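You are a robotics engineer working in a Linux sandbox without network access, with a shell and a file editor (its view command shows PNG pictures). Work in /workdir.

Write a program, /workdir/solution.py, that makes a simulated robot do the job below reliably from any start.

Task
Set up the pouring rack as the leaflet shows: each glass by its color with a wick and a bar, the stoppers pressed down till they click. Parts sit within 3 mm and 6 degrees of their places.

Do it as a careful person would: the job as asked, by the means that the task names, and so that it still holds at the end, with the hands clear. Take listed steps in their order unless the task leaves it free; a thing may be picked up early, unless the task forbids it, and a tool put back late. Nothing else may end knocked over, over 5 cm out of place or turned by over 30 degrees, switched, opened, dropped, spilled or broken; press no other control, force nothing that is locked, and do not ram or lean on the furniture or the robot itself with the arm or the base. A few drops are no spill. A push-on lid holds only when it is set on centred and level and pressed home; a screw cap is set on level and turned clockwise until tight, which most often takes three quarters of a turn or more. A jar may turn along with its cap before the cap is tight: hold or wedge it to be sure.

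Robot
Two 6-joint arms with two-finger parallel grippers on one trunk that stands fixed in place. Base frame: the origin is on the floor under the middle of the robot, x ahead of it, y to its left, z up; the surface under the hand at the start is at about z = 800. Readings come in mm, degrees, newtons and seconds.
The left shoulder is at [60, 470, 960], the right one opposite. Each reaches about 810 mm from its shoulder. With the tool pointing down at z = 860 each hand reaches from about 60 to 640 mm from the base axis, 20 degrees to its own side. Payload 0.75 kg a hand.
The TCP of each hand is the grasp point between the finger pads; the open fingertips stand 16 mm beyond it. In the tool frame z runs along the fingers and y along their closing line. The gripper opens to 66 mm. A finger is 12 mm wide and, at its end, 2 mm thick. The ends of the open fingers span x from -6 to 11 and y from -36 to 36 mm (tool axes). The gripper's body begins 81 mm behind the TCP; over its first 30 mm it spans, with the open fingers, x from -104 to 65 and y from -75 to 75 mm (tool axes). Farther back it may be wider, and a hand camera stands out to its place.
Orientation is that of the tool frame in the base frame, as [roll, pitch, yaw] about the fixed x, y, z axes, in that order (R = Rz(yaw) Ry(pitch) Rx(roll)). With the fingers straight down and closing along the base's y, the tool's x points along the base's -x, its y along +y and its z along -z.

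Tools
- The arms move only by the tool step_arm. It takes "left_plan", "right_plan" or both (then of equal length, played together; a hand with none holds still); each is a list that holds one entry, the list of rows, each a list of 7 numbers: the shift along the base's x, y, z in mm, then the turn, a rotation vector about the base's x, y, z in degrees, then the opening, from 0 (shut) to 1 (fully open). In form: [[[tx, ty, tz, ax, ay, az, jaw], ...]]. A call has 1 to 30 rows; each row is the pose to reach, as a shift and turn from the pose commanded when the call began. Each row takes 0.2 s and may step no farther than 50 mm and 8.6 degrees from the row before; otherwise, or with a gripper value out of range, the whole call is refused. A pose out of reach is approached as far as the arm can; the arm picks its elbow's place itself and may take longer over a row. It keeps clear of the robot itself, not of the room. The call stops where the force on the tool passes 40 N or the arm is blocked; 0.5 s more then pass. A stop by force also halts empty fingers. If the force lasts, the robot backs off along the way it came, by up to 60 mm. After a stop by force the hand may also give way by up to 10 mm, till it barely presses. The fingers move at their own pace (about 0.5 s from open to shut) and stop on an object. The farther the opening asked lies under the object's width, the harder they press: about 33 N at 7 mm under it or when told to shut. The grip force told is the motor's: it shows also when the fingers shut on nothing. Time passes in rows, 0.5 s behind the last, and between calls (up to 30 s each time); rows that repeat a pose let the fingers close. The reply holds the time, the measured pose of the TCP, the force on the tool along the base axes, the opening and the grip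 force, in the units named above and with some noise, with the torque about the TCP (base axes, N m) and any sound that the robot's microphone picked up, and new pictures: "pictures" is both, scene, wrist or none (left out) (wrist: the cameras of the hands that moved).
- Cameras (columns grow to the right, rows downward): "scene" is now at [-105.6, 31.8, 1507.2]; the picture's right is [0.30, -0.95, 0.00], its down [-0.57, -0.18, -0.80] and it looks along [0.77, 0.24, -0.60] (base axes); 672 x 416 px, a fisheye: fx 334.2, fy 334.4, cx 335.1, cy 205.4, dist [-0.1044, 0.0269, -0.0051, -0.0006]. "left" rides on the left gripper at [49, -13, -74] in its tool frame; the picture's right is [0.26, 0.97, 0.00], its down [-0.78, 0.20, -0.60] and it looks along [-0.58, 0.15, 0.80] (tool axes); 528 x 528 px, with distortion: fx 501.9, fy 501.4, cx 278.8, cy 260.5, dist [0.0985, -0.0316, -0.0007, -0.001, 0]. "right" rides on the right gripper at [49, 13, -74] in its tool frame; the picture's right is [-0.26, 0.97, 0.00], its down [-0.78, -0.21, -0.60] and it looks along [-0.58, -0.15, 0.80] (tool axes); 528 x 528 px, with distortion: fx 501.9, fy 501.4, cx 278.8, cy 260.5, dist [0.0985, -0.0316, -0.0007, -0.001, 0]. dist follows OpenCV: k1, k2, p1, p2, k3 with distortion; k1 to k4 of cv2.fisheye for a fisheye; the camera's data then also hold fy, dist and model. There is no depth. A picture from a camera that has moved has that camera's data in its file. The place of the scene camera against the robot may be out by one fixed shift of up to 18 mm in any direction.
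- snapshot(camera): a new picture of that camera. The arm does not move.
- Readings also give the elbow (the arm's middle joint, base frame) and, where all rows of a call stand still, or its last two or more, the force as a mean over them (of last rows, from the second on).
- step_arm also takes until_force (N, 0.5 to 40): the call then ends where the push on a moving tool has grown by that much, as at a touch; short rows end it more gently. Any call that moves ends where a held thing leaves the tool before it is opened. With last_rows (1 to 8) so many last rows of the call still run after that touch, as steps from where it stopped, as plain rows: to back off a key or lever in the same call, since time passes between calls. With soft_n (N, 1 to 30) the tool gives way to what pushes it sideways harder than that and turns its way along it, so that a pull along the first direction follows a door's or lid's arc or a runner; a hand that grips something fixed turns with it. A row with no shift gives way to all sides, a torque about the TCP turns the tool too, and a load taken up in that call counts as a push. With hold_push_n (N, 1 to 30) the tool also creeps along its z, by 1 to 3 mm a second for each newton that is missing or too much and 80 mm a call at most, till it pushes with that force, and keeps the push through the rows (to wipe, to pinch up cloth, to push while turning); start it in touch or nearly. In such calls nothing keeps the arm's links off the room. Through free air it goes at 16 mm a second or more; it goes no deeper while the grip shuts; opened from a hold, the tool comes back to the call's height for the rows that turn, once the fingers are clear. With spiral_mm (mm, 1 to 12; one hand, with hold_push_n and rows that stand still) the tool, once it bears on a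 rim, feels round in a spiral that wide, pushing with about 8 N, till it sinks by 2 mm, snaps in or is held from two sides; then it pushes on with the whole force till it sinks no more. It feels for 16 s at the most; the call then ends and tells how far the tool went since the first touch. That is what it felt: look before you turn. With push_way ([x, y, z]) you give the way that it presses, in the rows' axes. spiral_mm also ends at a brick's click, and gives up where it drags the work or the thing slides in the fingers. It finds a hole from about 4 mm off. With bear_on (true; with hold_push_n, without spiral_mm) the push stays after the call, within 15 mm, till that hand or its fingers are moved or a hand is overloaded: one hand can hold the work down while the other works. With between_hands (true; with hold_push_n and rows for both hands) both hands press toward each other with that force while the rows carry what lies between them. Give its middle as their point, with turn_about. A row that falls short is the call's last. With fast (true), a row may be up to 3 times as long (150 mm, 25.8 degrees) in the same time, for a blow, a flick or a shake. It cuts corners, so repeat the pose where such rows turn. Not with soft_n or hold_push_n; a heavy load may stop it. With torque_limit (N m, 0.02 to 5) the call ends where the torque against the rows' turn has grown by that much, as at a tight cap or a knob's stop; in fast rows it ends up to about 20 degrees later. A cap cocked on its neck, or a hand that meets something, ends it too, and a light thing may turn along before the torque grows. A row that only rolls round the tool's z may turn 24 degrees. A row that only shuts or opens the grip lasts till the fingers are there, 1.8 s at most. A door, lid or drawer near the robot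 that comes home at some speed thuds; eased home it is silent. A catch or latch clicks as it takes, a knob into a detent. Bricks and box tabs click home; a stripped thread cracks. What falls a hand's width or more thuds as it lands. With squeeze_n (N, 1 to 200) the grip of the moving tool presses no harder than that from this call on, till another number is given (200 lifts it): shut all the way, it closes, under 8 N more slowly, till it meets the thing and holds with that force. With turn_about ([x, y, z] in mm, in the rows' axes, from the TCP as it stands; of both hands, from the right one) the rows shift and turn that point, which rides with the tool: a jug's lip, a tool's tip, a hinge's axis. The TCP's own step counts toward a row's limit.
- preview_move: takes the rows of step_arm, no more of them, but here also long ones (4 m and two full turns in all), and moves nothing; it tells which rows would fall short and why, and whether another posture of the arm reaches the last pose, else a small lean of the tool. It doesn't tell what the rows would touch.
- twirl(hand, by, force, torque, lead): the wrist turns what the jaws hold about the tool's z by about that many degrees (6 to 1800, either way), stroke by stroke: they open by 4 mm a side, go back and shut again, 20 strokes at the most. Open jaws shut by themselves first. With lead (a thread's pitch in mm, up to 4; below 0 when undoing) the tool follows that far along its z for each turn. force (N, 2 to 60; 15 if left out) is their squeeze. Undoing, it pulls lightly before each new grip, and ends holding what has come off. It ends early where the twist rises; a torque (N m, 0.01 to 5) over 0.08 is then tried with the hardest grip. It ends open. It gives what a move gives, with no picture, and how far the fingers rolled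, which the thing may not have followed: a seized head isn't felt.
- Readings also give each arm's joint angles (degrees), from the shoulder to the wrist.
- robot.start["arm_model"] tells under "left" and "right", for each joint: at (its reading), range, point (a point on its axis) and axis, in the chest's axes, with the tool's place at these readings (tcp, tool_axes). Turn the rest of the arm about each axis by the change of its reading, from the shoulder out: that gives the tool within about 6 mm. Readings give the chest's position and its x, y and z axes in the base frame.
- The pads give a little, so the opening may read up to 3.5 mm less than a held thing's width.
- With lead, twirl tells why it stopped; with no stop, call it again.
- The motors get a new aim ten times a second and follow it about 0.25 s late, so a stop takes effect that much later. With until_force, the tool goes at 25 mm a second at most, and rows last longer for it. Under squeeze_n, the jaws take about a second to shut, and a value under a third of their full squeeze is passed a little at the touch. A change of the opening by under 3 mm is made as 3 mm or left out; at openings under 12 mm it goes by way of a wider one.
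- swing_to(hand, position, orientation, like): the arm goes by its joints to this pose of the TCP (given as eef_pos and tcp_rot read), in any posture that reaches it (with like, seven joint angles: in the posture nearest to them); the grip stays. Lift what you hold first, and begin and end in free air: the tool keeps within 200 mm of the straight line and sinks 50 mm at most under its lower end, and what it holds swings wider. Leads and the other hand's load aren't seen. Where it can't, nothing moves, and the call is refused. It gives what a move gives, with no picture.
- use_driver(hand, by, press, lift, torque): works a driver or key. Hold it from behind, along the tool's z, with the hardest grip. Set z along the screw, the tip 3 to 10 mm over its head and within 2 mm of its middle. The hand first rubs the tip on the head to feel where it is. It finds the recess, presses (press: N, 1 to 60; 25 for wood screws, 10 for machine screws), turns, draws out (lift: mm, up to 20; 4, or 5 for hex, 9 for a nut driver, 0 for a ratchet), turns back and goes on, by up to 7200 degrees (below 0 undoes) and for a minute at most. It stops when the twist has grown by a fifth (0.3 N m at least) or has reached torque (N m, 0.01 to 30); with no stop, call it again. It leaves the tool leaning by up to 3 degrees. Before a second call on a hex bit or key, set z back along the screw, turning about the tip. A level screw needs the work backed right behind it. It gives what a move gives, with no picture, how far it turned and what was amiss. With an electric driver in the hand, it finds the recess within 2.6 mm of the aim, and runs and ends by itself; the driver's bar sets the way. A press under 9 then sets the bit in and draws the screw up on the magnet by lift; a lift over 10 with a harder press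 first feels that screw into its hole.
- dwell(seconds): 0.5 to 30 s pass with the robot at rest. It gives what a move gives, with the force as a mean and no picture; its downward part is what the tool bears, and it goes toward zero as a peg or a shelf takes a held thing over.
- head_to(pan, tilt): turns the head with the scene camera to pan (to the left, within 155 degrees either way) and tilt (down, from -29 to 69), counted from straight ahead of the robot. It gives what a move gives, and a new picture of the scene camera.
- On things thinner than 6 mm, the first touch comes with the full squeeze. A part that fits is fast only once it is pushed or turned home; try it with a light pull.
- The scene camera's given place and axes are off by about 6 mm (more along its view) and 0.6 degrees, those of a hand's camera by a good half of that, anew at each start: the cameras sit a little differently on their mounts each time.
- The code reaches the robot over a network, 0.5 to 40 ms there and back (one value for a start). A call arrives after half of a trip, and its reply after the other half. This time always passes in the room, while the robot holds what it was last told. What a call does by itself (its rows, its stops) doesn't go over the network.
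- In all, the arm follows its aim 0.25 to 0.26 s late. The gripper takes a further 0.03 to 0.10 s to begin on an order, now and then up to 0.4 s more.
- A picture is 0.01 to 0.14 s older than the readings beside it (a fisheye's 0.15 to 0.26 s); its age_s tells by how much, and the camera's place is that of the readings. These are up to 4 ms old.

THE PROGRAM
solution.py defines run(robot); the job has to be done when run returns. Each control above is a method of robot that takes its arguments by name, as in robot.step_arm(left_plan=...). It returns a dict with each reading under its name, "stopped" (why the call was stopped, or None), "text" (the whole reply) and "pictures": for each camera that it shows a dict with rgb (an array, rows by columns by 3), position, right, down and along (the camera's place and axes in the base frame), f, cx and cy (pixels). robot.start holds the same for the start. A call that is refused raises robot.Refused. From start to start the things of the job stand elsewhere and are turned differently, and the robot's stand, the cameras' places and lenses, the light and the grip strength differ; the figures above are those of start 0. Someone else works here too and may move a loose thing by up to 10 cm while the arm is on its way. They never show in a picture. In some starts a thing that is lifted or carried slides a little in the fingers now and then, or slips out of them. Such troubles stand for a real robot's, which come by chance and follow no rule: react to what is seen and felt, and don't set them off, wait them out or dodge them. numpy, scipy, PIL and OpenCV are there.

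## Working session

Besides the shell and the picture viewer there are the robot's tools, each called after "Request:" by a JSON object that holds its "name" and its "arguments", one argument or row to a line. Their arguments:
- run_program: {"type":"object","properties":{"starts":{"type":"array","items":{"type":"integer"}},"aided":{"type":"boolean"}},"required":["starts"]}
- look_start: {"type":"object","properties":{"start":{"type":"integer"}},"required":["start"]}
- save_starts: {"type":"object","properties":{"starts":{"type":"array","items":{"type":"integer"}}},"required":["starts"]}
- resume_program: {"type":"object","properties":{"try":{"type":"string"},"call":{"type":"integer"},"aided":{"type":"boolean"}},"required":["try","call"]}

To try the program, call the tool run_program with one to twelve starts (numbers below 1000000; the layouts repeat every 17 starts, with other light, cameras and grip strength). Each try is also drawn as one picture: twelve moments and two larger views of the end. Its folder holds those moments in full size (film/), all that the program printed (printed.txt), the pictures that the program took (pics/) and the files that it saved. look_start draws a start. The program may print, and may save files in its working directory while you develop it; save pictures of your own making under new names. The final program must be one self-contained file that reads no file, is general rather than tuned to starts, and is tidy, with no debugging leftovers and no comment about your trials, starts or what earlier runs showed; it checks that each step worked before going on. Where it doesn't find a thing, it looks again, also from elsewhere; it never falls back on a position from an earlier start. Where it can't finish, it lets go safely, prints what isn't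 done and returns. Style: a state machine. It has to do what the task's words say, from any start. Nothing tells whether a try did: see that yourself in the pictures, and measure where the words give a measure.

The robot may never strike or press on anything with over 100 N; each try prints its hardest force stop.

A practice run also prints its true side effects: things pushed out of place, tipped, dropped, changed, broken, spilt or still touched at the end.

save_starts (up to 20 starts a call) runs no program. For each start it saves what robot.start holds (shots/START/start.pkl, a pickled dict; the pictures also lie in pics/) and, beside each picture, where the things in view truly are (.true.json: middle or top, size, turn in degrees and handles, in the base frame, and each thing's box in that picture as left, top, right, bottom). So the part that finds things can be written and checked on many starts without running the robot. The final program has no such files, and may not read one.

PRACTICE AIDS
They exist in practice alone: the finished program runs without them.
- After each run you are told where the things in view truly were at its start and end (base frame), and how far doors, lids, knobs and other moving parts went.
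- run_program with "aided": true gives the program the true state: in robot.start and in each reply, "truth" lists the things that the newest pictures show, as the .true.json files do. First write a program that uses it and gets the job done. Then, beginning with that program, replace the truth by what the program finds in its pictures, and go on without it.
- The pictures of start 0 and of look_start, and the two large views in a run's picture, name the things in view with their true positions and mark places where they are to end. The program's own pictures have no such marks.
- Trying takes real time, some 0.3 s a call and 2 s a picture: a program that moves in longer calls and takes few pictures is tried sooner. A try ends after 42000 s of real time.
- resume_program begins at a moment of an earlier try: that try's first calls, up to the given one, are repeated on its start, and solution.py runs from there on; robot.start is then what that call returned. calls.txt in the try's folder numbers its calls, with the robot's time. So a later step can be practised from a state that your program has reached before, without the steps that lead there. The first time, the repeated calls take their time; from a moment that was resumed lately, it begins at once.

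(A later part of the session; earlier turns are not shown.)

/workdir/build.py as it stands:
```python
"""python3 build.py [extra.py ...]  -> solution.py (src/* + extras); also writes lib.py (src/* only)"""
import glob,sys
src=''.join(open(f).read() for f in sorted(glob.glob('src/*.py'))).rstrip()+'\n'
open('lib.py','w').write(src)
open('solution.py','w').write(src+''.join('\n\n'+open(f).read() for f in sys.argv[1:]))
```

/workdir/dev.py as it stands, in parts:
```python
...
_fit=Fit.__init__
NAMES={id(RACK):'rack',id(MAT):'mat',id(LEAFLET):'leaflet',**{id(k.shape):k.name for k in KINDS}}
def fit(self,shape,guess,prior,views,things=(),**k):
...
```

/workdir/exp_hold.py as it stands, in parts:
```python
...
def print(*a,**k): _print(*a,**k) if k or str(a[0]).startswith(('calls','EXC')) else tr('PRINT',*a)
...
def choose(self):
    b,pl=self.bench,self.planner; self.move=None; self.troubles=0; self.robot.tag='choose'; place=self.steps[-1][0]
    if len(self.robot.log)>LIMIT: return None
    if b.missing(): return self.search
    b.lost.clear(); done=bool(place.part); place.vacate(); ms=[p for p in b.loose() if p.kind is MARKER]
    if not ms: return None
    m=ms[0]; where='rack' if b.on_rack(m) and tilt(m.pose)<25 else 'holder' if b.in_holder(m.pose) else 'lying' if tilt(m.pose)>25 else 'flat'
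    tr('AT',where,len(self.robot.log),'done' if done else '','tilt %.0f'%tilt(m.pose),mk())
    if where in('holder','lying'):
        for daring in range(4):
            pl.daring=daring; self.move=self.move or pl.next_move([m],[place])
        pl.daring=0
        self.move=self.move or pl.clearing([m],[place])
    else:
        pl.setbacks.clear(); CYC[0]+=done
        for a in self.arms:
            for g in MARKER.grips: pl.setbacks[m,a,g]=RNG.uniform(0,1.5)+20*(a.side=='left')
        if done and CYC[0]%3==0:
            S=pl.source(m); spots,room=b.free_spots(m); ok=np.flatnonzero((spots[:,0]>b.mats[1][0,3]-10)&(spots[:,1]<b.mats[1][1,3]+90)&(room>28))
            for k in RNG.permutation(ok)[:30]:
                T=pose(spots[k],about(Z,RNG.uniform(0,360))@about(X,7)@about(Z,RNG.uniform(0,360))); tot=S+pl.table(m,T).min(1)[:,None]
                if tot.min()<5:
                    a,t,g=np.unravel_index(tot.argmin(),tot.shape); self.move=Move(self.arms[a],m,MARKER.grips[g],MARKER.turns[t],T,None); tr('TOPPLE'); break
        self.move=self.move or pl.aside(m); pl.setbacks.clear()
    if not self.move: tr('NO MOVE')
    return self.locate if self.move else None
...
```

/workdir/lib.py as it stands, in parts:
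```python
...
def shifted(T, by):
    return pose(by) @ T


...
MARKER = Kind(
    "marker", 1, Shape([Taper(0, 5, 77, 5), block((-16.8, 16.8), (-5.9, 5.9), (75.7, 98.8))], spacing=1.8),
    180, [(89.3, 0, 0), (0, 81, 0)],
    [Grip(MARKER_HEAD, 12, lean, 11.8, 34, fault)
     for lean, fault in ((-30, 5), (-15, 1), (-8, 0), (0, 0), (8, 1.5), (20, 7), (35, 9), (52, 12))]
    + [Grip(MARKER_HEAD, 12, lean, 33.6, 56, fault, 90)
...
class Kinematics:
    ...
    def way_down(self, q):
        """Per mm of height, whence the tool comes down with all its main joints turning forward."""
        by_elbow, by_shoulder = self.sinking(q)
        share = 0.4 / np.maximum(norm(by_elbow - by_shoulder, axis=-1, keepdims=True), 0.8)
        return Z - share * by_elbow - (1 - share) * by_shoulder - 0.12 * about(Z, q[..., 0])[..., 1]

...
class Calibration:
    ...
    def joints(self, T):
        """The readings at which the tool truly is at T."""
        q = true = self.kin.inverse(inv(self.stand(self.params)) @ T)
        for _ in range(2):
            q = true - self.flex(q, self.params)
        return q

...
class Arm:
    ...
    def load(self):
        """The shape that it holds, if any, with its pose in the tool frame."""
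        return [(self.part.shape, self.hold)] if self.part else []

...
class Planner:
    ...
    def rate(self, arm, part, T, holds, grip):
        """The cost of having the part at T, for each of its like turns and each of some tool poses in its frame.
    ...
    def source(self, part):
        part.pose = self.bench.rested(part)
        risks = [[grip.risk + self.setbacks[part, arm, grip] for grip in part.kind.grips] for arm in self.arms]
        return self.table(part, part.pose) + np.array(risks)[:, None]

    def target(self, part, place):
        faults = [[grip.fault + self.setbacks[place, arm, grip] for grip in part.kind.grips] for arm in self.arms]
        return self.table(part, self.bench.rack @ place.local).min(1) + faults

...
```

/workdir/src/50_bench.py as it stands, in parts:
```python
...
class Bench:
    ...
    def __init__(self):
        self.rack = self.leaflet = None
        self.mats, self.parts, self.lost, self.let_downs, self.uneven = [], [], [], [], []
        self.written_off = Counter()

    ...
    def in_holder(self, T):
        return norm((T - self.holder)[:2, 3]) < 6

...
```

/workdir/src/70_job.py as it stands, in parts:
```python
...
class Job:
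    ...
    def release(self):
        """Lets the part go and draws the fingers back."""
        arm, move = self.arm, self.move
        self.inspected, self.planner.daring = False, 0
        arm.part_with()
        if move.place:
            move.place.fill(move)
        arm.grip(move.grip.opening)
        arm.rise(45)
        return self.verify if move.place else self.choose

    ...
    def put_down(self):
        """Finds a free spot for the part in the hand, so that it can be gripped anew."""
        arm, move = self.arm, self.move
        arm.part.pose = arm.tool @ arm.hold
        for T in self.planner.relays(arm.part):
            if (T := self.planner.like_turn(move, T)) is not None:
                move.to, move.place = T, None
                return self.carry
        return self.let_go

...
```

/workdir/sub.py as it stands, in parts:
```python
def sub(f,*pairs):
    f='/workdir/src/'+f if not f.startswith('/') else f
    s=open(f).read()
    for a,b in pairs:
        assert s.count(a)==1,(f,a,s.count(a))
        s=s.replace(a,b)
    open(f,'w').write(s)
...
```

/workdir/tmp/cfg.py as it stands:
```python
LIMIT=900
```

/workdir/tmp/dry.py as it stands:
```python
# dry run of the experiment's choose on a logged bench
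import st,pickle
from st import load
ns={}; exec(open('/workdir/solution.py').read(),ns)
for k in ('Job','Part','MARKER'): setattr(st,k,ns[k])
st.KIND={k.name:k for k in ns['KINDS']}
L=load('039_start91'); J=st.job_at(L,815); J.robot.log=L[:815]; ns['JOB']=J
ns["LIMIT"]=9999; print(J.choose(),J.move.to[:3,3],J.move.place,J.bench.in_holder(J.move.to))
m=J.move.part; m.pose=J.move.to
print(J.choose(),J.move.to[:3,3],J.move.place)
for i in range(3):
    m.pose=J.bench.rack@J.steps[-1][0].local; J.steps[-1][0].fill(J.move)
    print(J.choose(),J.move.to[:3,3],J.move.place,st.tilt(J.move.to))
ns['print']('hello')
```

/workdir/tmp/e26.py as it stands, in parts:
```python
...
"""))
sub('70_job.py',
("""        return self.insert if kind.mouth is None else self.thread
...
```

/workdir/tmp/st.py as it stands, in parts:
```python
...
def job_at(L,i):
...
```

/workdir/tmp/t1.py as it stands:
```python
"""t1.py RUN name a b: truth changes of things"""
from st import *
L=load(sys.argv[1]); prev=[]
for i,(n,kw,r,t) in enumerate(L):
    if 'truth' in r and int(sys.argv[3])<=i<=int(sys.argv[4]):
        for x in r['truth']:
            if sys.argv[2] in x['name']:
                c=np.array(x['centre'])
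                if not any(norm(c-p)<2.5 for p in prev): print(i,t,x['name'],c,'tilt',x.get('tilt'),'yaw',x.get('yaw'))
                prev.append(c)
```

Request:
{"name": "run_program", "arguments": {
  "starts": [136,140,142,143,146,147],
  "aided": true
}}

```text
start 136: the program crashed; ended at 291 s after 139 calls; force stops 0; side effects: pour sign is still touched; picture: runs/046_start136/film.png
truly, at the start (base frame, mm): pouring rack middle [412.0, 20.0, 814.0], turned -94.0 degrees; pink votive glass middle [501.0, 218.0, 841.0], turned -75.0 degrees; wick bar middle [448.0, -131.0, 811.0], turned -94.0 degrees; teal votive glass middle [503.0, 462.0, 841.0], turned 114.0 degrees; votive wick middle [372.0, 366.0, 857.0], turned -89.0 degrees; wick bar middle [475.0, -205.0, 814.0], turned 0.0 degrees; yellow votive glass middle [468.0, 289.0, 841.0], turned -89.0 degrees; votive wick middle [373.0, 288.0, 857.0], turned -89.0 degrees; wick bar middle [530.0, -283.0, 814.0], turned -95.0 degrees; purple votive glass middle [501.0, 365.0, 841.0], turned -116.0 degrees; votive wick middle [374.0, 210.0, 857.0], turned -89.0 degrees; wick bar middle [489.0, -362.0, 814.0], turned -18.0 degrees; scent marker middle [411.0, -228.0, 857.0], turned 51.0 degrees; wick stopper middle [394.0, -164.0, 815.0], turned 47.0 degrees; wick stopper middle [316.0, -324.0, 807.0], turned -59.0 degrees; wick stopper middle [332.0, -387.0, 815.0], turned -90.0 degrees
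truly, at the end (base frame, mm): pouring rack middle [412.0, 20.0, 814.0], turned -94.0 degrees; pink votive glass middle [501.0, 218.0, 841.0], turned -75.0 degrees; votive wick middle [371.0, 444.0, 857.0], turned -89.0 degrees; wick bar middle [448.0, -130.0, 811.0], turned -94.0 degrees; teal votive glass middle [503.0, 462.0, 841.0], turned 114.0 degrees; votive wick middle [372.0, 366.0, 857.0], turned -89.0 degrees; wick bar middle [475.0, -205.0, 814.0], turned 0.0 degrees; yellow votive glass middle [468.0, 289.0, 841.0], turned -89.0 degrees; votive wick middle [373.0, 288.0, 857.0], turned -89.0 degrees; wick bar middle [530.0, -283.0, 814.0], turned -95.0 degrees; purple votive glass middle [501.0, 365.0, 841.0], turned -116.0 degrees; votive wick middle [374.0, 210.0, 857.0], turned -89.0 degrees; wick bar middle [489.0, -362.0, 814.0], turned -18.0 degrees; scent marker middle [482.0, -417.0, 899.0], turned -44.0 degrees; bar board middle [430.0, -270.0, 810.0], turned -90.0 degrees; leaflet middle [658.0, -240.0, 933.0], turned -90.0 degrees
EXC Traceback (most recent call last):
  File "solution.py", line 2052, in g
    try: return f(self)
                ~^^^^^^
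  File "solution.py", line 1783, in carry
    fit = Fit(host, where, doubt([2, 2, 1, 0.1, 0.1, 0.5]), views, bench.solids(host))
  File "solution.py", line 2023, in fit
    tr('     fit',NAMES[id(shape)],len(views),'%.2f/%.2f'%(self.matched,self.worst),f1(d))
                  ~~~~~^^^^^^^^^^^
KeyError: 139870079718480

calls 140 cpu 44 MB 180
Traceback (most recent call last):
  File "solution.py", line 2068, in run
    try: JOB.run()
         ~~~~~~~^^
  File "solution.py", line 1506, in run
    state = state()
  File "solution.py", line 2052, in g
    try: return f(self)
                ~^^^^^^
  File "solution.py", line 1783, in carry
    fit = Fit(host, where, doubt([2, 2, 1, 0.1, 0.1, 0.5]), views, bench.solids(host))
  File "solution.py", line 2023, in fit
    tr('     fit',NAMES[id(shape)],len(views),'%.2f/%.2f'%(self.matched,self.worst),f1(d))
                  ~~~~~^^^^^^^^^^^
KeyError: 139870079718480

start 140: the program crashed; ended at 273 s after 134 calls; force stops 0; side effects: pour sign is still touched; picture: runs/046_start140/film.png
truly, at the start (base frame, mm): pouring rack middle [430.0, -130.0, 814.0], turned -90.0 degrees; pink votive glass middle [491.0, 39.0, 841.0], turned -77.0 degrees; votive wick middle [357.0, 277.0, 857.0], turned -87.0 degrees; wick bar middle [474.0, -272.0, 811.0], turned -52.0 degrees; teal votive glass middle [502.0, 310.0, 841.0], turned 89.0 degrees; votive wick middle [361.0, 199.0, 857.0], turned -87.0 degrees; wick bar middle [475.0, -355.0, 814.0], turned 0.0 degrees; yellow votive glass middle [459.0, 126.0, 841.0], turned -87.0 degrees; votive wick middle [364.0, 121.0, 857.0], turned -87.0 degrees; wick bar middle [511.0, -424.0, 814.0], turned 137.0 degrees; purple votive glass middle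 [451.0, 220.0, 841.0], turned -106.0 degrees; votive wick middle [368.0, 43.0, 857.0], turned -87.0 degrees; wick bar middle [475.0, -475.0, 814.0], turned 0.0 degrees; scent marker middle [389.0, -431.0, 857.0], turned -38.0 degrees; glass board middle [412.0, 162.0, 804.0], turned -87.0 degrees; self-inking stamp middle [600.0, 20.0, 835.0], turned -90.0 degrees
truly, at the end (base frame, mm): pouring rack middle [430.0, -130.0, 814.0], turned -90.0 degrees; pink votive glass middle [491.0, 39.0, 841.0], turned -77.0 degrees; votive wick middle [357.0, 277.0, 857.0], turned -87.0 degrees; wick bar middle [474.0, -272.0, 811.0], turned -52.0 degrees; teal votive glass middle [502.0, 310.0, 841.0], turned 89.0 degrees; votive wick middle [361.0, 199.0, 857.0], turned -87.0 degrees; wick bar middle [475.0, -355.0, 814.0], turned 0.0 degrees; yellow votive glass middle [459.0, 126.0, 841.0], turned -87.0 degrees; votive wick middle [364.0, 121.0, 857.0], turned -87.0 degrees; wick bar middle [511.0, -424.0, 814.0], turned 137.0 degrees; purple votive glass middle [451.0, 220.0, 841.0], turned -106.0 degrees; votive wick middle [368.0, 43.0, 857.0], turned -87.0 degrees; wick bar middle [475.0, -475.0, 814.0], turned 0.0 degrees; scent marker middle [485.0, -567.0, 898.0], turned -46.0 degrees; bar board middle [430.0, -420.0, 810.0], turned -90.0 degrees; leaflet middle [658.0, -390.0, 933.0], turned -90.0 degrees
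EXC Traceback (most recent call last):
  File "solution.py", line 2052, in g
    try: return f(self)
                ~^^^^^^
  File "solution.py", line 1783, in carry
    fit = Fit(host, where, doubt([2, 2, 1, 0.1, 0.1, 0.5]), views, bench.solids(host))
  File "solution.py", line 2023, in fit
    tr('     fit',NAMES[id(shape)],len(views),'%.2f/%.2f'%(self.matched,self.worst),f1(d))
                  ~~~~~^^^^^^^^^^^
KeyError: 140626365862992

calls 135 cpu 55 MB 183
Traceback (most recent call last):
  File "solution.py", line 2068, in run
    try: JOB.run()
         ~~~~~~~^^
  File "solution.py", line 1506, in run
    state = state()
  File "solution.py", line 2052, in g
    try: return f(self)
                ~^^^^^^
  File "solution.py", line 1783, in carry
    fit = Fit(host, where, doubt([2, 2, 1, 0.1, 0.1, 0.5]), views, bench.solids(host))
  File "solution.py", line 2023, in fit
    tr('     fit',NAMES[id(shape)],len(views),'%.2f/%.2f'%(self.matched,self.worst),f1(d))
                  ~~~~~^^^^^^^^^^^
KeyError: 140626365862992

start 142: the program crashed; ended at 270 s after 132 calls; force stops 0; side effects: pour sign is still touched; picture: runs/046_start142/film.png
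truly, at the start (base frame, mm): pouring rack middle [420.0, -74.0, 814.0], turned 7.0 degrees; pink votive glass middle [481.0, 104.0, 841.0], turned 177.0 degrees; votive wick middle [354.0, 335.0, 857.0], turned -88.0 degrees; wick bar middle [487.0, -213.0, 814.0], turned -10.0 degrees; teal votive glass middle [495.0, 348.0, 841.0], turned 151.0 degrees; votive wick middle [357.0, 257.0, 857.0], turned -88.0 degrees; wick bar middle [509.0, -312.0, 811.0], turned -167.0 degrees; yellow votive glass middle [455.0, 183.0, 841.0], turned -88.0 degrees; votive wick middle [360.0, 179.0, 857.0], turned -88.0 degrees; wick bar middle [472.0, -356.0, 814.0], turned -1.0 degrees; purple votive glass middle [452.0, 261.0, 841.0], turned -88.0 degrees; votive wick middle [364.0, 102.0, 857.0], turned -88.0 degrees; wick bar middle [423.0, -431.0, 814.0], turned -118.0 degrees; scent marker middle [329.0, -327.0, 857.0], turned 64.0 degrees; wick stopper middle [305.0, -241.0, 807.0], turned -147.0 degrees; wick stopper middle [343.0, -280.0, 815.0], turned 42.0 degrees
truly, at the end (base frame, mm): pouring rack middle [420.0, -74.0, 814.0], turned 7.0 degrees; pink votive glass middle [481.0, 104.0, 841.0], turned 177.0 degrees; votive wick middle [354.0, 335.0, 857.0], turned -88.0 degrees; wick bar middle [487.0, -213.0, 814.0], turned -10.0 degrees; teal votive glass middle [495.0, 348.0, 841.0], turned 151.0 degrees; votive wick middle [357.0, 257.0, 857.0], turned -88.0 degrees; wick bar middle [509.0, -312.0, 811.0], turned -167.0 degrees; yellow votive glass middle [455.0, 183.0, 841.0], turned -88.0 degrees; votive wick middle [360.0, 179.0, 857.0], turned -88.0 degrees; wick bar middle [472.0, -356.0, 814.0], turned -1.0 degrees; purple votive glass middle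 [452.0, 261.0, 841.0], turned -88.0 degrees; votive wick middle [364.0, 102.0, 857.0], turned -88.0 degrees; wick bar middle [423.0, -431.0, 814.0], turned -118.0 degrees; scent marker middle [462.0, -511.0, 899.0], turned 134.0 degrees; wick stopper middle [305.0, -241.0, 807.0], turned -147.0 degrees; wick stopper middle [343.0, -280.0, 815.0], turned 42.0 degrees
EXC Traceback (most recent call last):
  File "solution.py", line 2052, in g
    try: return f(self)
                ~^^^^^^
  File "solution.py", line 1783, in carry
    fit = Fit(host, where, doubt([2, 2, 1, 0.1, 0.1, 0.5]), views, bench.solids(host))
  File "solution.py", line 2023, in fit
    tr('     fit',NAMES[id(shape)],len(views),'%.2f/%.2f'%(self.matched,self.worst),f1(d))
                  ~~~~~^^^^^^^^^^^
KeyError: 140184589079632

calls 133 cpu 38 MB 184
Traceback (most recent call last):
  File "solution.py", line 2068, in run
    try: JOB.run()
         ~~~~~~~^^
  File "solution.py", line 1506, in run
    state = state()
  File "solution.py", line 2052, in g
    try: return f(self)
                ~^^^^^^
  File "solution.py", line 1783, in carry
    fit = Fit(host, where, doubt([2, 2, 1, 0.1, 0.1, 0.5]), views, bench.solids(host))
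  File "solution.py", line 2023, in fit
    tr('     fit',NAMES[id(shape)],len(views),'%.2f/%.2f'%(self.matched,self.worst),f1(d))
                  ~~~~~^^^^^^^^^^^
KeyError: 140184589079632

start 143: the program crashed; ended at 277 s after 136 calls; force stops 0; side effects: pour sign is still touched; picture: runs/046_start143/film.png
truly, at the start (base frame, mm): pouring rack middle [435.0, -131.0, 814.0], turned -91.0 degrees; pink votive glass middle [519.0, 66.0, 841.0], turned 165.0 degrees; votive wick middle [358.0, 313.0, 857.0], turned -84.0 degrees; wick bar middle [475.0, -295.0, 814.0], turned 0.0 degrees; teal votive glass middle [436.0, 325.0, 841.0], turned 56.0 degrees; votive wick middle [366.0, 235.0, 857.0], turned -84.0 degrees; wick bar middle [475.0, -355.0, 814.0], turned 0.0 degrees; yellow votive glass middle [456.0, 147.0, 841.0], turned 170.0 degrees; votive wick middle [375.0, 158.0, 857.0], turned -84.0 degrees; wick bar middle [457.0, -440.0, 814.0], turned 73.0 degrees; purple votive glass middle [460.0, 246.0, 841.0], turned -84.0 degrees; votive wick middle [383.0, 80.0, 857.0], turned -84.0 degrees; wick bar middle [533.0, -515.0, 811.0], turned -77.0 degrees; scent marker middle [414.0, -549.0, 857.0], turned -127.0 degrees; wick stopper middle [357.0, -248.0, 807.0], turned -169.0 degrees; wick stopper middle [399.0, -361.0, 815.0], turned 57.0 degrees
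truly, at the end (base frame, mm): pouring rack middle [435.0, -131.0, 814.0], turned -91.0 degrees; pink votive glass middle [519.0, 66.0, 841.0], turned 165.0 degrees; votive wick middle [358.0, 313.0, 857.0], turned -84.0 degrees; wick bar middle [475.0, -295.0, 814.0], turned 0.0 degrees; teal votive glass middle [436.0, 325.0, 841.0], turned 56.0 degrees; votive wick middle [366.0, 235.0, 857.0], turned -84.0 degrees; wick bar middle [475.0, -355.0, 814.0], turned 0.0 degrees; yellow votive glass middle [456.0, 147.0, 841.0], turned 170.0 degrees; votive wick middle [375.0, 158.0, 857.0], turned -84.0 degrees; wick bar middle [457.0, -440.0, 814.0], turned 73.0 degrees; purple votive glass middle [460.0, 246.0, 841.0], turned -84.0 degrees; votive wick middle [383.0, 80.0, 857.0], turned -84.0 degrees; wick bar middle [533.0, -515.0, 811.0], turned -77.0 degrees; scent marker middle [466.0, -543.0, 897.0], turned 135.0 degrees; wick stopper middle [399.0, -361.0, 815.0], turned 57.0 degrees; wick stopper middle [337.0, -531.0, 815.0], turned -20.0 degrees
EXC Traceback (most recent call last):
  File "solution.py", line 2052, in g
    try: return f(self)
                ~^^^^^^
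  File "solution.py", line 1783, in carry
    fit = Fit(host, where, doubt([2, 2, 1, 0.1, 0.1, 0.5]), views, bench.solids(host))
  File "solution.py", line 2023, in fit
    tr('     fit',NAMES[id(shape)],len(views),'%.2f/%.2f'%(self.matched,self.worst),f1(d))
                  ~~~~~^^^^^^^^^^^
KeyError: 139966411723856

calls 137 cpu 48 MB 185
Traceback (most recent call last):
  File "solution.py", line 2068, in run
    try: JOB.run()
         ~~~~~~~^^
  File "solution.py", line 1506, in run
    state = state()
  File "solution.py", line 2052, in g
    try: return f(self)
                ~^^^^^^
  File "solution.py", line 1783, in carry
    fit = Fit(host, where, doubt([2, 2, 1, 0.1, 0.1, 0.5]), views, bench.solids(host))
  File "solution.py", line 2023, in fit
    tr('     fit',NAMES[id(shape)],len(views),'%.2f/%.2f'%(self.matched,self.worst),f1(d))
                  ~~~~~^^^^^^^^^^^
KeyError: 139966411723856

start 146: the program crashed; ended at 276 s after 131 calls; force stops 0; side effects: pour sign is still touched; picture: runs/046_start146/film.png
truly, at the start (base frame, mm): pouring rack middle [434.0, -18.0, 814.0], turned -86.0 degrees; pink votive glass middle [433.0, 167.0, 841.0], turned -102.0 degrees; votive wick middle [375.0, 412.0, 857.0], turned -94.0 degrees; wick bar middle [515.0, -202.0, 814.0], turned -125.0 degrees; teal votive glass middle [516.0, 414.0, 841.0], turned -154.0 degrees; votive wick middle [369.0, 335.0, 857.0], turned -94.0 degrees; wick bar middle [475.0, -255.0, 814.0], turned 0.0 degrees; yellow votive glass middle [489.0, 258.0, 841.0], turned -12.0 degrees; votive wick middle [363.0, 257.0, 857.0], turned -94.0 degrees; wick bar middle [475.0, -315.0, 814.0], turned 0.0 degrees; purple votive glass middle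 [464.0, 328.0, 841.0], turned -94.0 degrees; votive wick middle [358.0, 179.0, 857.0], turned -94.0 degrees; wick bar middle [511.0, -365.0, 814.0], turned -31.0 degrees; scent marker middle [446.0, -185.0, 857.0], turned -96.0 degrees; wick stopper middle [358.0, -148.0, 807.0], turned 90.0 degrees; wick stopper middle [391.0, -245.0, 815.0], turned 42.0 degrees
truly, at the end (base frame, mm): pouring rack middle [434.0, -18.0, 814.0], turned -86.0 degrees; pink votive glass middle [433.0, 167.0, 841.0], turned -102.0 degrees; votive wick middle [375.0, 412.0, 857.0], turned -94.0 degrees; wick bar middle [515.0, -202.0, 814.0], turned -125.0 degrees; teal votive glass middle [516.0, 414.0, 841.0], turned -154.0 degrees; votive wick middle [369.0, 335.0, 857.0], turned -94.0 degrees; wick bar middle [475.0, -255.0, 814.0], turned 0.0 degrees; yellow votive glass middle [489.0, 258.0, 841.0], turned -12.0 degrees; votive wick middle [363.0, 257.0, 857.0], turned -94.0 degrees; wick bar middle [475.0, -315.0, 814.0], turned 0.0 degrees; purple votive glass middle [464.0, 328.0, 841.0], turned -94.0 degrees; votive wick middle [358.0, 179.0, 857.0], turned -94.0 degrees; wick bar middle [511.0, -365.0, 814.0], turned -31.0 degrees; scent marker middle [440.0, -489.0, 896.0], turned -45.0 degrees; bar board middle [430.0, -320.0, 810.0], turned -90.0 degrees; leaflet middle [658.0, -290.0, 933.0], turned -90.0 degrees
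EXC Traceback (most recent call last):
  File "solution.py", line 2052, in g
    try: return f(self)
                ~^^^^^^
  File "solution.py", line 1783, in carry
    fit = Fit(host, where, doubt([2, 2, 1, 0.1, 0.1, 0.5]), views, bench.solids(host))
  File "solution.py", line 2023, in fit
    tr('     fit',NAMES[id(shape)],len(views),'%.2f/%.2f'%(self.matched,self.worst),f1(d))
                  ~~~~~^^^^^^^^^^^
KeyError: 139844334883920

calls 132 cpu 76 MB 182
Traceback (most recent call last):
  File "solution.py", line 2068, in run
    try: JOB.run()
         ~~~~~~~^^
  File "solution.py", line 1506, in run
    state = state()
  File "solution.py", line 2052, in g
    try: return f(self)
                ~^^^^^^
  File "solution.py", line 1783, in carry
    fit = Fit(host, where, doubt([2, 2, 1, 0.1, 0.1, 0.5]), views, bench.solids(host))
  File "solution.py", line 2023, in fit
    tr('     fit',NAMES[id(shape)],len(views),'%.2f/%.2f'%(self.matched,self.worst),f1(d))
                  ~~~~~^^^^^^^^^^^
KeyError: 139844334883920

start 147: the program crashed; ended at 271 s after 130 calls; force stops 0; side effects: pour sign is still touched; picture: runs/046_start147/film.png
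truly, at the start (base frame, mm): pouring rack middle [401.0, -38.0, 814.0], turned -93.0 degrees; pink votive glass middle [479.0, 115.0, 841.0], turned 13.0 degrees; votive wick middle [367.0, 358.0, 857.0], turned -86.0 degrees; wick bar middle [484.0, -201.0, 814.0], turned -1.0 degrees; teal votive glass middle [433.0, 393.0, 841.0], turned -17.0 degrees; votive wick middle [372.0, 281.0, 857.0], turned -86.0 degrees; wick bar middle [458.0, -279.0, 814.0], turned -8.0 degrees; yellow votive glass middle [473.0, 210.0, 841.0], turned -86.0 degrees; votive wick middle [378.0, 203.0, 857.0], turned -86.0 degrees; wick bar middle [482.0, -321.0, 814.0], turned -1.0 degrees; purple votive glass middle [461.0, 281.0, 841.0], turned -76.0 degrees; votive wick middle [384.0, 125.0, 857.0], turned -86.0 degrees; wick bar middle [480.0, -381.0, 814.0], turned -1.0 degrees; scent marker middle [321.0, -271.0, 849.0], turned 126.0 degrees; wick stopper middle [345.0, -222.0, 815.0], turned 70.0 degrees; wick stopper middle [320.0, -317.0, 807.0], turned -169.0 degrees
truly, at the end (base frame, mm): pouring rack middle [401.0, -38.0, 814.0], turned -93.0 degrees; pink votive glass middle [479.0, 115.0, 841.0], turned 13.0 degrees; votive wick middle [367.0, 358.0, 857.0], turned -86.0 degrees; wick bar middle [484.0, -201.0, 814.0], turned -1.0 degrees; teal votive glass middle [433.0, 393.0, 841.0], turned -17.0 degrees; votive wick middle [372.0, 281.0, 857.0], turned -86.0 degrees; wick bar middle [458.0, -279.0, 814.0], turned -8.0 degrees; yellow votive glass middle [473.0, 210.0, 841.0], turned -86.0 degrees; votive wick middle [378.0, 203.0, 857.0], turned -86.0 degrees; wick bar middle [482.0, -321.0, 814.0], turned -1.0 degrees; purple votive glass middle [461.0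, 281.0, 841.0], turned -76.0 degrees; votive wick middle [384.0, 125.0, 857.0], turned -86.0 degrees; wick bar middle [480.0, -381.0, 814.0], turned -1.0 degrees; scent marker middle [485.0, -494.0, 896.0], turned 134.0 degrees; bar board middle [436.0, -325.0, 810.0], turned -91.0 degrees; leaflet middle [658.0, -290.0, 933.0], turned -90.0 degrees
EXC Traceback (most recent call last):
  File "solution.py", line 2052, in g
    try: return f(self)
                ~^^^^^^
  File "solution.py", line 1783, in carry
    fit = Fit(host, where, doubt([2, 2, 1, 0.1, 0.1, 0.5]), views, bench.solids(host))
  File "solution.py", line 2023, in fit
    tr('     fit',NAMES[id(shape)],len(views),'%.2f/%.2f'%(self.matched,self.worst),f1(d))
                  ~~~~~^^^^^^^^^^^
KeyError: 139637972341840

calls 131 cpu 74 MB 181
Traceback (most recent call last):
  File "solution.py", line 2068, in run
    try: JOB.run()
         ~~~~~~~^^
  File "solution.py", line 1506, in run
    state = state()
  File "solution.py", line 2052, in g
    try: return f(self)
                ~^^^^^^
  File "solution.py", line 1783, in carry
    fit = Fit(host, where, doubt([2, 2, 1, 0.1, 0.1, 0.5]), views, bench.solids(host))
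  File "solution.py", line 2023, in fit
    tr('     fit',NAMES[id(shape)],len(views),'%.2f/%.2f'%(self.matched,self.worst),f1(d))
                  ~~~~~^^^^^^^^^^^
KeyError: 139637972341840
```

```bash
cd /workdir; for r in runs/046_*; do echo "== $r"; grep -E '^(AT|TOPPLE|TROUBLE|NO MOVE|search)' $r/trace.txt | sed -E 's/\(\[[^]]*\], ([0-9]+)\)/true \1/; s/^AT //' | cut -c1-70 | tr '\n' '|'; echo; done
```

```text
== runs/046_start136
flat 120  tilt 1 true 0|TROUBLE EXC carry Traceback (most recent call last):|
== runs/046_start140
flat 116  tilt 0 true 0|TROUBLE EXC carry Traceback (most recent call last):|
== runs/046_start142
flat 114  tilt 0 true 0|TROUBLE EXC carry Traceback (most recent call last):|
== runs/046_start143
flat 117  tilt 0 true 0|TROUBLE EXC carry Traceback (most recent call last):|
== runs/046_start146
flat 112  tilt 0 true 0|TROUBLE EXC carry Traceback (most recent call last):|
== runs/046_start147
flat 112  tilt 0 true 0|TROUBLE EXC carry Traceback (most recent call last):|
```

```bash
cd /workdir; sed -i "s/NAMES={id(RACK):'rack',/NAMES={id(HOLDER):'holder',id(RACK):'rack',/" dev.py && echo "LIMIT=480" > tmp/cfg.py && python3 build.py rec.py dev.py tmp/cfg.py exp_hold.py; cat > tmp/hs.sh <<'E'
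for r in "$@"; do echo "== $r"; grep -E '^(AT|TOPPLE|TROUBLE|NO MOVE|search)' $r/trace.txt | sed -E 's/\(\[[^]]*\], ([0-9]+)\)/true \1/; s/^AT //; s/tilt /t/' | cut -c1-70 | tr '\n' '|'; echo; done
E
```

```text
(no output)
```

Request:
{"name": "run_program", "arguments": {
  "starts": [136],
  "aided": true
}}

```text
start 136: the program ran to its end; ended at 732 s after 499 calls; force stops 0; side effects: none; picture: runs/047_start136/film.png
truly, at the start (base frame, mm): pouring rack middle [412.0, 20.0, 814.0], turned -94.0 degrees; pink votive glass middle [501.0, 218.0, 841.0], turned -75.0 degrees; wick bar middle [448.0, -131.0, 811.0], turned -94.0 degrees; teal votive glass middle [503.0, 462.0, 841.0], turned 114.0 degrees; votive wick middle [372.0, 366.0, 857.0], turned -89.0 degrees; wick bar middle [475.0, -205.0, 814.0], turned 0.0 degrees; yellow votive glass middle [468.0, 289.0, 841.0], turned -89.0 degrees; votive wick middle [373.0, 288.0, 857.0], turned -89.0 degrees; wick bar middle [530.0, -283.0, 814.0], turned -95.0 degrees; purple votive glass middle [501.0, 365.0, 841.0], turned -116.0 degrees; votive wick middle [374.0, 210.0, 857.0], turned -89.0 degrees; wick bar middle [489.0, -362.0, 814.0], turned -18.0 degrees; scent marker middle [411.0, -228.0, 857.0], turned 51.0 degrees; wick stopper middle [394.0, -164.0, 815.0], turned 47.0 degrees; wick stopper middle [316.0, -324.0, 807.0], turned -59.0 degrees; wick stopper middle [332.0, -387.0, 815.0], turned -90.0 degrees
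truly, at the end (base frame, mm): pouring rack middle [412.0, 20.0, 814.0], turned -94.0 degrees; pink votive glass middle [501.0, 218.0, 841.0], turned -75.0 degrees; votive wick middle [371.0, 444.0, 857.0], turned -89.0 degrees; wick bar middle [447.0, -131.0, 811.0], turned -95.0 degrees; teal votive glass middle [503.0, 462.0, 841.0], turned 114.0 degrees; votive wick middle [372.0, 366.0, 857.0], turned -89.0 degrees; wick bar middle [473.0, -206.0, 814.0], turned -1.0 degrees; yellow votive glass middle [468.0, 289.0, 841.0], turned -89.0 degrees; votive wick middle [373.0, 288.0, 857.0], turned -89.0 degrees; wick bar middle [526.0, -285.0, 814.0], turned -97.0 degrees; purple votive glass middle [501.0, 365.0, 841.0], turned -116.0 degrees; votive wick middle [374.0, 210.0, 857.0], turned -89.0 degrees; wick bar middle [484.0, -363.0, 814.0], turned -19.0 degrees; scent marker middle [479.0, -397.0, 858.0], turned 135.0 degrees; bar board middle [426.0, -270.0, 810.0], turned -91.0 degrees; leaflet middle [658.0, -240.0, 933.0], turned -90.0 degrees
calls 500 cpu 43 MB 181
```

```bash
cd /workdir && d=$(ls -d runs/047*); bash tmp/hs.sh $d; sed -n '/^AT flat/,$p' $d/trace.txt | cut -c1-120 | head -50
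```

```text
== runs/047_start136
flat 119  t0 true 0|holder 155  t0 true 1|holder 187  t0 true 1|holder 239  t0 true 1|rack 290 done t1 true 0|holder 325  t0 true 0|holder 372  t0 true 0|rack 442 done t1 true 1|
AT flat 119  tilt 0 ([411.0, -228.0, 857.0], 0)
locate@118 marker right w34 lean 0 from [ 401. -232.  857.] tilt 0.0 to [ 475. -398.  808.]
     fit bar 1 0.81/0.81 [0.5 0.1 -2.6 0.0 1.0 -0.0]
     fit bar 1 0.43/0.43 [0.2 0.2 -1.8 -5.9 0.2 0.1]
     fit bar 1 0.66/0.66 [0.3 -0.8 -2.0 -8.6 -0.5 0.1]
     fit bar 1 0.47/0.47 [0.2 -0.3 -1.8 0.7 0.4 0.1]
     fit bar 1 0.81/0.81 [0.5 0.1 -2.7 -0.0 0.9 -0.0]
     fit bar 2 0.88/0.87 [-0.6 -0.3 0.7 -0.3 -1.0 0.4]
     fit bar 2 0.46/0.39 [1.5 -1.2 -1.1 -1.2 -2.2 -0.3]
     fit bar 2 0.61/0.59 [-0.7 -0.0 6.2 -1.1 -0.7 -0.4]
     fit bar 2 0.53/0.51 [-0.2 -0.1 1.3 -0.5 -1.0 0.1]
     fit bar 2 0.88/0.87 [-0.6 -0.3 0.7 -0.3 -0.9 0.4]
     fit bar 2 0.89/0.84 [0.6 -1.6 0.6 0.3 -0.2 -0.2]
     fit bar 2 0.43/0.43 [0.7 1.5 -2.0 4.7 -3.5 1.4]
     fit bar 2 0.62/0.60 [0.7 -1.9 5.6 -0.6 0.8 -0.5]
     fit bar 2 0.57/0.49 [0.0 0.7 2.6 6.3 -2.0 0.3]
     fit bar 2 0.89/0.85 [0.6 -1.6 0.6 0.3 -0.2 -0.2]
     fit stopper 2 0.78/0.70 [0.2 0.1 -0.4 -0.4 0.5 0.0]
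     fit stopper 1 0.88/0.88 [0.4 -1.2 -0.1 -1.2 -0.0 0.0]
     fit marker 2 0.88/0.83 [0.7 -0.1 -0.4 0.0 -0.6 0.3]
pick@122
     fit marker 1 0.86/0.86 [0.3 0.1 -0.7 -0.2 0.1 -0.4]
   close_in off [-0.3 0.6 -0.1] rot [-0.1 -0.1 -0.6] F 1.58 q [32. 21. 93.  4. 70. 74.]
   hold@132 [0.6 -0.1 -0.2 -0.3 0.1 0.0] w 33.0 
carry@132
   hold@134 [0.6 0.0 0.0 -0.3 0.1 -0.1] w 33.0 
   hold@136 [0.8 0.1 -0.0 0.0 -0.7 -0.0] w 33.0 
     fit holder 2 0.85/0.83 [0.1 -0.2 1.0 0.0 0.0 0.0]
probe@136
   close_in off [0.1 -0.6 -0.0] rot [0.0 -0.3 0.0] F 1.47 q [  9.  22.  88.   4.  74. -33.]
   hold@142 [0.8 -0.0 0.0 -0.3 -0.1 0.0] w 33.0 
   close_in off [-0.6 0.8 0.5] rot [0.2 0.2 -0.1] F 1.24 q [  8.  22.  88.   4.  74. -33.]
   hold@147 [0.7 -0.0 -0.1 -0.3 0.1 -0.2] w 33.0 
   lower off [0.0 0.6 0.0] dF 0.3
   lower off [-0.2 -0.4 -0.1] dF 0.2
seat@152
release@152
AT holder 155  tilt 0 ([485.0, -394.0, 858.0], 1)
locate@154 marker right w12 lean -15 from [ 475. -398.  858.] tilt 0.0 to marker
     fit marker 2 0.89/0.87 [0.1 -0.7 -2.1 -0.2 0.2 -0.1]
pick@159
     fit marker 1 0.93/0.93 [0.0 0.5 -0.2 0.2 0.1 0.2]
   close_in off [0.0 -0.9 -0.6] rot [0.3 -0.1 -0.2] F 1.46 q [ 14.  18.  98. -11.  61.  70.]
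   hold@169 [0.2 0.1 0.4 0.4 -0.0 0.0] w 10.9 
carry@169
put_down@169
carry@169
   hold@171 [0.1 0.0 0.3 0.3 0.4 0.0] w 10.9 
   hold@173 [-0.1 0.0 0.2 0.3 0.5 0.0] w 10.9 
     fit holder 2 0.91/0.86 [-1.3 -0.5 0.5 0.0 0.0 -0.2]
```

```bash
cd /workdir; sed -n '/^carry@169/,$p' runs/047_start136/trace.txt | grep -v -E 'fit (bar|stopper)|hold@' | cut -c1-110 | head -90; cd tmp; python3 t1.py 047_start136 board 100 500 | head -20
```

```text
carry@169
put_down@169
carry@169
     fit holder 2 0.91/0.86 [-1.3 -0.5 0.5 0.0 0.0 -0.2]
probe@173
   close_in off [0.5 0.3 -0.1] rot [0.2 0.1 0.1] F 1.59 q [  9.  12. 104.   1.  52.  14.]
   lower off [0.0 -0.9 -0.1] dF 0.0
   lower off [0.1 0.1 0.8] dF -0.0
seat@184
release@184
AT holder 187  tilt 0 ([483.0, -395.0, 858.0], 1)
locate@186 marker right w12 lean -15 from [ 473. -399.  857.] tilt 0.0 to marker
     fit marker 2 0.90/0.87 [-0.0 -0.0 -1.0 -0.2 -0.0 -0.1]
pick@191
     fit marker 1 0.82/0.82 [0.0 0.0 0.3 -0.0 -0.4 -0.1]
   close_in off [-0.9 -1.3 0.5] rot [0.3 -0.3 -0.0] F 1.78 q [  9.  14. 105.   1.  50.  15.]
carry@201
put_down@201
carry@201
     fit holder 2 0.87/0.79 [-1.8 -0.6 0.3 0.0 0.0 -0.3]
probe@205
   close_in off [1.5 -0.1 0.8] rot [0.2 0.0 0.0] F 1.27 q [  9.  12. 104.   2.  52.  13.]
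   close_in off [0.6 -0.1 0.9] rot [0.0 -0.1 -0.3] F 1.72 q [  9.  11. 106.   1.  50.  15.]
   lower off [-0.3 -0.6 -1.1] dF 1.3
   lower off [-1.4 -0.9 -9.0] dF 5.2
   close_in off [0.7 0.2 -0.0] rot [-0.1 -0.7 0.1] F 1.65 q [  9.  11. 106.   1.  49.  14.]
   close_in off [-0.1 0.4 -0.6] rot [0.0 0.1 0.0] F 1.59 q [  9.  11. 106.   1.  50.  14.]
   lower off [1.7 -0.8 -0.3] dF -0.0
   lower off [-0.5 -0.2 0.7] dF 0.1
seat@236
release@236
AT holder 239  tilt 0 ([485.0, -395.0, 858.0], 1)
locate@238 marker right w12 lean -15 from [ 473. -398.  857.] tilt 0.0 to marker
     fit marker 2 0.89/0.86 [0.6 -0.1 -0.7 -0.1 0.1 -0.6]
pick@243
     fit marker 1 0.83/0.83 [0.2 0.3 0.1 -0.0 -0.3 0.2]
   close_in off [-0.0 -0.4 -0.5] rot [0.2 -0.3 0.1] F 1.46 q [  9.  14. 105.   1.  50.  15.]
carry@253
     fit rack 2 0.79/0.51 [-0.0 0.3 -0.1 -0.0 0.1 0.1]
probe@257
   close_in off [0.5 -0.6 2.0] rot [-0.2 0.2 0.6] F 0.52 q [ 49.  50.  39.  14.  83. -35.]
   lower off [-1.1 -2.6 -3.3] dF 7.2
   lower off [-0.8 -2.2 -11.3] dF 0.0
   close_in off [-1.7 -0.5 -0.3] rot [0.7 -0.4 0.4] F 1.67 q [ 49.  48.  42.  14.  81. -36.]
   close_in off [-0.6 0.4 -1.0] rot [0.4 -0.3 -0.2] F 1.77 q [ 49.  48.  43.  14.  80. -35.]
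   lower off [0.6 -0.5 0.8] dF -0.6
   lower off [0.3 0.0 -0.7] dF 0.5
seat@282
release@282
verify@284
     fit marker 2 0.90/0.88 [-0.2 0.3 -0.6 -0.6 -0.2 -0.2]
     fit marker 2 0.91/0.89 [-0.2 0.3 -0.6 -0.6 -0.2 -0.2]
AT rack 290 done tilt 1 ([412.0, 20.0, 866.0], 0)
locate@289 marker right w12 lean 35 from [404.  17. 865.] tilt 1.0 to [ 475. -398.  808.]
     fit marker 2 0.78/0.63 [-0.6 0.0 0.5 1.4 0.5 0.0]
pick@295
     fit marker 1 0.92/0.92 [0.0 -0.2 0.4 -0.7 -0.2 0.2]
   close_in off [0.5 -0.4 -0.4] rot [0.4 -0.5 0.0] F 1.7 q [ 45.  36.  73.  36.  50. 125.]
carry@305
     fit holder 2 0.85/0.74 [-2.8 -0.9 0.0 0.0 -0.0 -0.5]
probe@311
   close_in off [-0.4 0.3 -0.2] rot [0.4 0.1 -0.1] F 1.34 q [ 22.  14. 108. -38.  55. -83.]
   lower off [0.0 -0.3 1.0] dF 0.3
   lower off [0.1 -1.0 0.1] dF 0.5
seat@322
release@322
AT holder 325  tilt 0 ([481.0, -395.0, 858.0], 0)
locate@324 marker right w12 lean -15 from [ 472. -398.  857.] tilt 0.0 to marker
     fit marker 2 0.88/0.87 [-0.8 -0.4 -1.0 -0.1 -0.5 -0.9]
pick@330
     fit marker 1 0.93/0.93 [-0.4 0.3 0.2 0.1 0.1 0.1]
   close_in off [0.9 1.5 0.7] rot [0.1 -0.0 -0.0] F 1.08 q [ 14.  17. 100. -11.  59.  71.]
   close_in off [-0.2 0.1 -0.4] rot [0.1 -0.2 -0.1] F 1.74 q [ 14.  17. 100. -11.  60.  71.]
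carry@344
put_down@344
carry@344
     fit holder 2 0.92/0.88 [-5.1 -1.2 0.2 0.0 0.0 -0.5]
probe@348
   close_in off [0.0 -1.5 -0.0] rot [0.2 -0.1 0.3] F 1.92 q [  9.  12. 105.   1.  52.  14.]
   close_in off [1.3 0.3 0.8] rot [-0.0 0.0 -0.2] F 1.63 q [  9.  12. 105.   1.  52.  14.]
   close_in off [0.7 -0.7 -0.3] rot [0.3 -0.1 0.0] F 1.93 q [  9.  12. 105.   2.  52.  14.]
   lower off [0.2 -0.4 -0.3] dF -0.3
   lower off [-0.5 0.1 -0.3] dF -0.1
seat@369
release@369
AT holder 372  tilt 0 ([481.0, -396.0, 858.0], 0)
locate@371 marker right w12 lean -15 from [ 470. -399.  858.] tilt 0.0 to marker
     fit marker 2 0.89/0.84 [1.0 -0.1 -2.3 -0.2 0.5 -0.1]
pick@376
     fit marker 1 0.82/0.82 [-0.4 0.5 1.1 -0.0 -0.3 -0.1]
120 locate bar board [ 430. -270.  810.] tilt 0 yaw -90.0
```

```bash
cd /workdir && python3 - <<'E'
from sub import *
sub('70_job.py',
("""            if move.place:
                self.planner.setbacks[move.place, arm, move.grip] += 3
            else:
                self.bench.uneven.append(move.to)
""",""),
("""        \"\"\"Finds a free spot for the part in the hand, so that it can be gripped anew.\"\"\"
        arm, move = self.arm, self.move
""","""        \"\"\"Notes that the move has failed, and finds a free spot for the part, so that it can be gripped anew.\"\"\"
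        arm, move = self.arm, self.move
        if move.place:
            self.planner.setbacks[move.place, arm, move.grip] += 3
        else:
            self.bench.shunned.append(move.to)
"""))
E
sed -i 's/self\.uneven/self.shunned/g' src/50_bench.py; grep -n "uneven\|shunned" src/*.py | cut -c1-150; python3 build.py; cd tmp;  export OMP_NUM_THREADS=1 OPENBLAS_NUM_THREADS=1; cat > lt.py <<'E'
from st import *
L=load('047_start136'); J=job_at(L,154); b=J.bench; pl=J.planner; arm=J.arms[1]
m=[p for p in b.parts if p.kind is MARKER][0]; place=J.steps[-1][0]; T=b.rack@place.local
print(pl.target(m,place)[1][:16].round(1)); print(pl.source(m)[1].min(0)[:16].round(1))
g=MARKER.grips[1]
for hold in (inv(g.pose),L[169][2]['hold']):
    tools=(T@MARKER.turns)@inv(hold); q=arm.cal.joints(tools); slant=arm.kin.way_down(q)*18
    print(q.round(1),arm.cal.joints(shifted(tools,slant+45*Z)).round(1),pl.rate(arm,m,T,inv(hold)[None],g).ravel())
E
python3 lt.py
```

```text
src/50_bench.py:66:        self.mats, self.parts, self.lost, self.let_downs, self.shunned = [], [], [], [], []
src/50_bench.py:79:        return not any(map(self.in_holder, self.shunned)) and all(
src/50_bench.py:143:        for T in self.shunned:
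src/70_job.py:437:            self.bench.shunned.append(move.to)
[ 5.2  2.6  inf  inf  inf  7.4  9.2 12.3  5.6  inf  inf  inf  inf  inf  3.1  8.3]
[0.2 0.1 0.1 0.1 0.1 0.1 0.2 0.3 0.2 0.2 0.2 0.2 0.2 0.2 0.2 0.2]
[[ 54.3  66.6  10.9  -4.1 118.8 149. ]
 [ 49.1  49.3  42.5  13.2  79.8 -34.8]] [[ 54.1  61.4  10.9  -4.5 124.  147.9]
 [ 48.9  50.8  27.5  13.   93.2 -32.9]] [ inf 1.61]
[[ 54.4  66.6  10.9  -4.4 118.6 149. ]
 [ 49.   49.6  41.8  13.5  80.5 -34.9]] [[ 54.2  61.3  10.9  -4.9 123.8 147.8]
 [ 48.8  51.5  26.1  13.3  94.2 -32.9]] [inf inf]
```

```bash
cd /workdir && sed -i 's/return norm((T - self.holder)\[:2, 3\]) < 6/return norm((T - self.holder)[:2, 3]) < 12/' src/50_bench.py && sed -i 's/CYC\[0\]%3==0/CYC[0]%3!=0/' exp_hold.py && echo "LIMIT=900" > tmp/cfg.py && python3 build.py rec.py dev.py tmp/cfg.py exp_hold.py; cd tmp;  export OMP_NUM_THREADS=1 OPENBLAS_NUM_THREADS=1; python3 dry.py 2>&1 | sed 's/<bound method//; s/of <.*>>//' | cut -c1-200
```

```text
 traced.<locals>.g  [ 491.6  -485.03  808.31] None True
 traced.<locals>.g  [428.88 -72.06 816.  ] marker
 traced.<locals>.g  [ 510. -310.  808.] None 7.000000000000234
 traced.<locals>.g  [ 470. -270.  808.] None 7.000000000000076
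 traced.<locals>.g  [ 491.6  -485.03  808.31] None 0.058684151424360335
```

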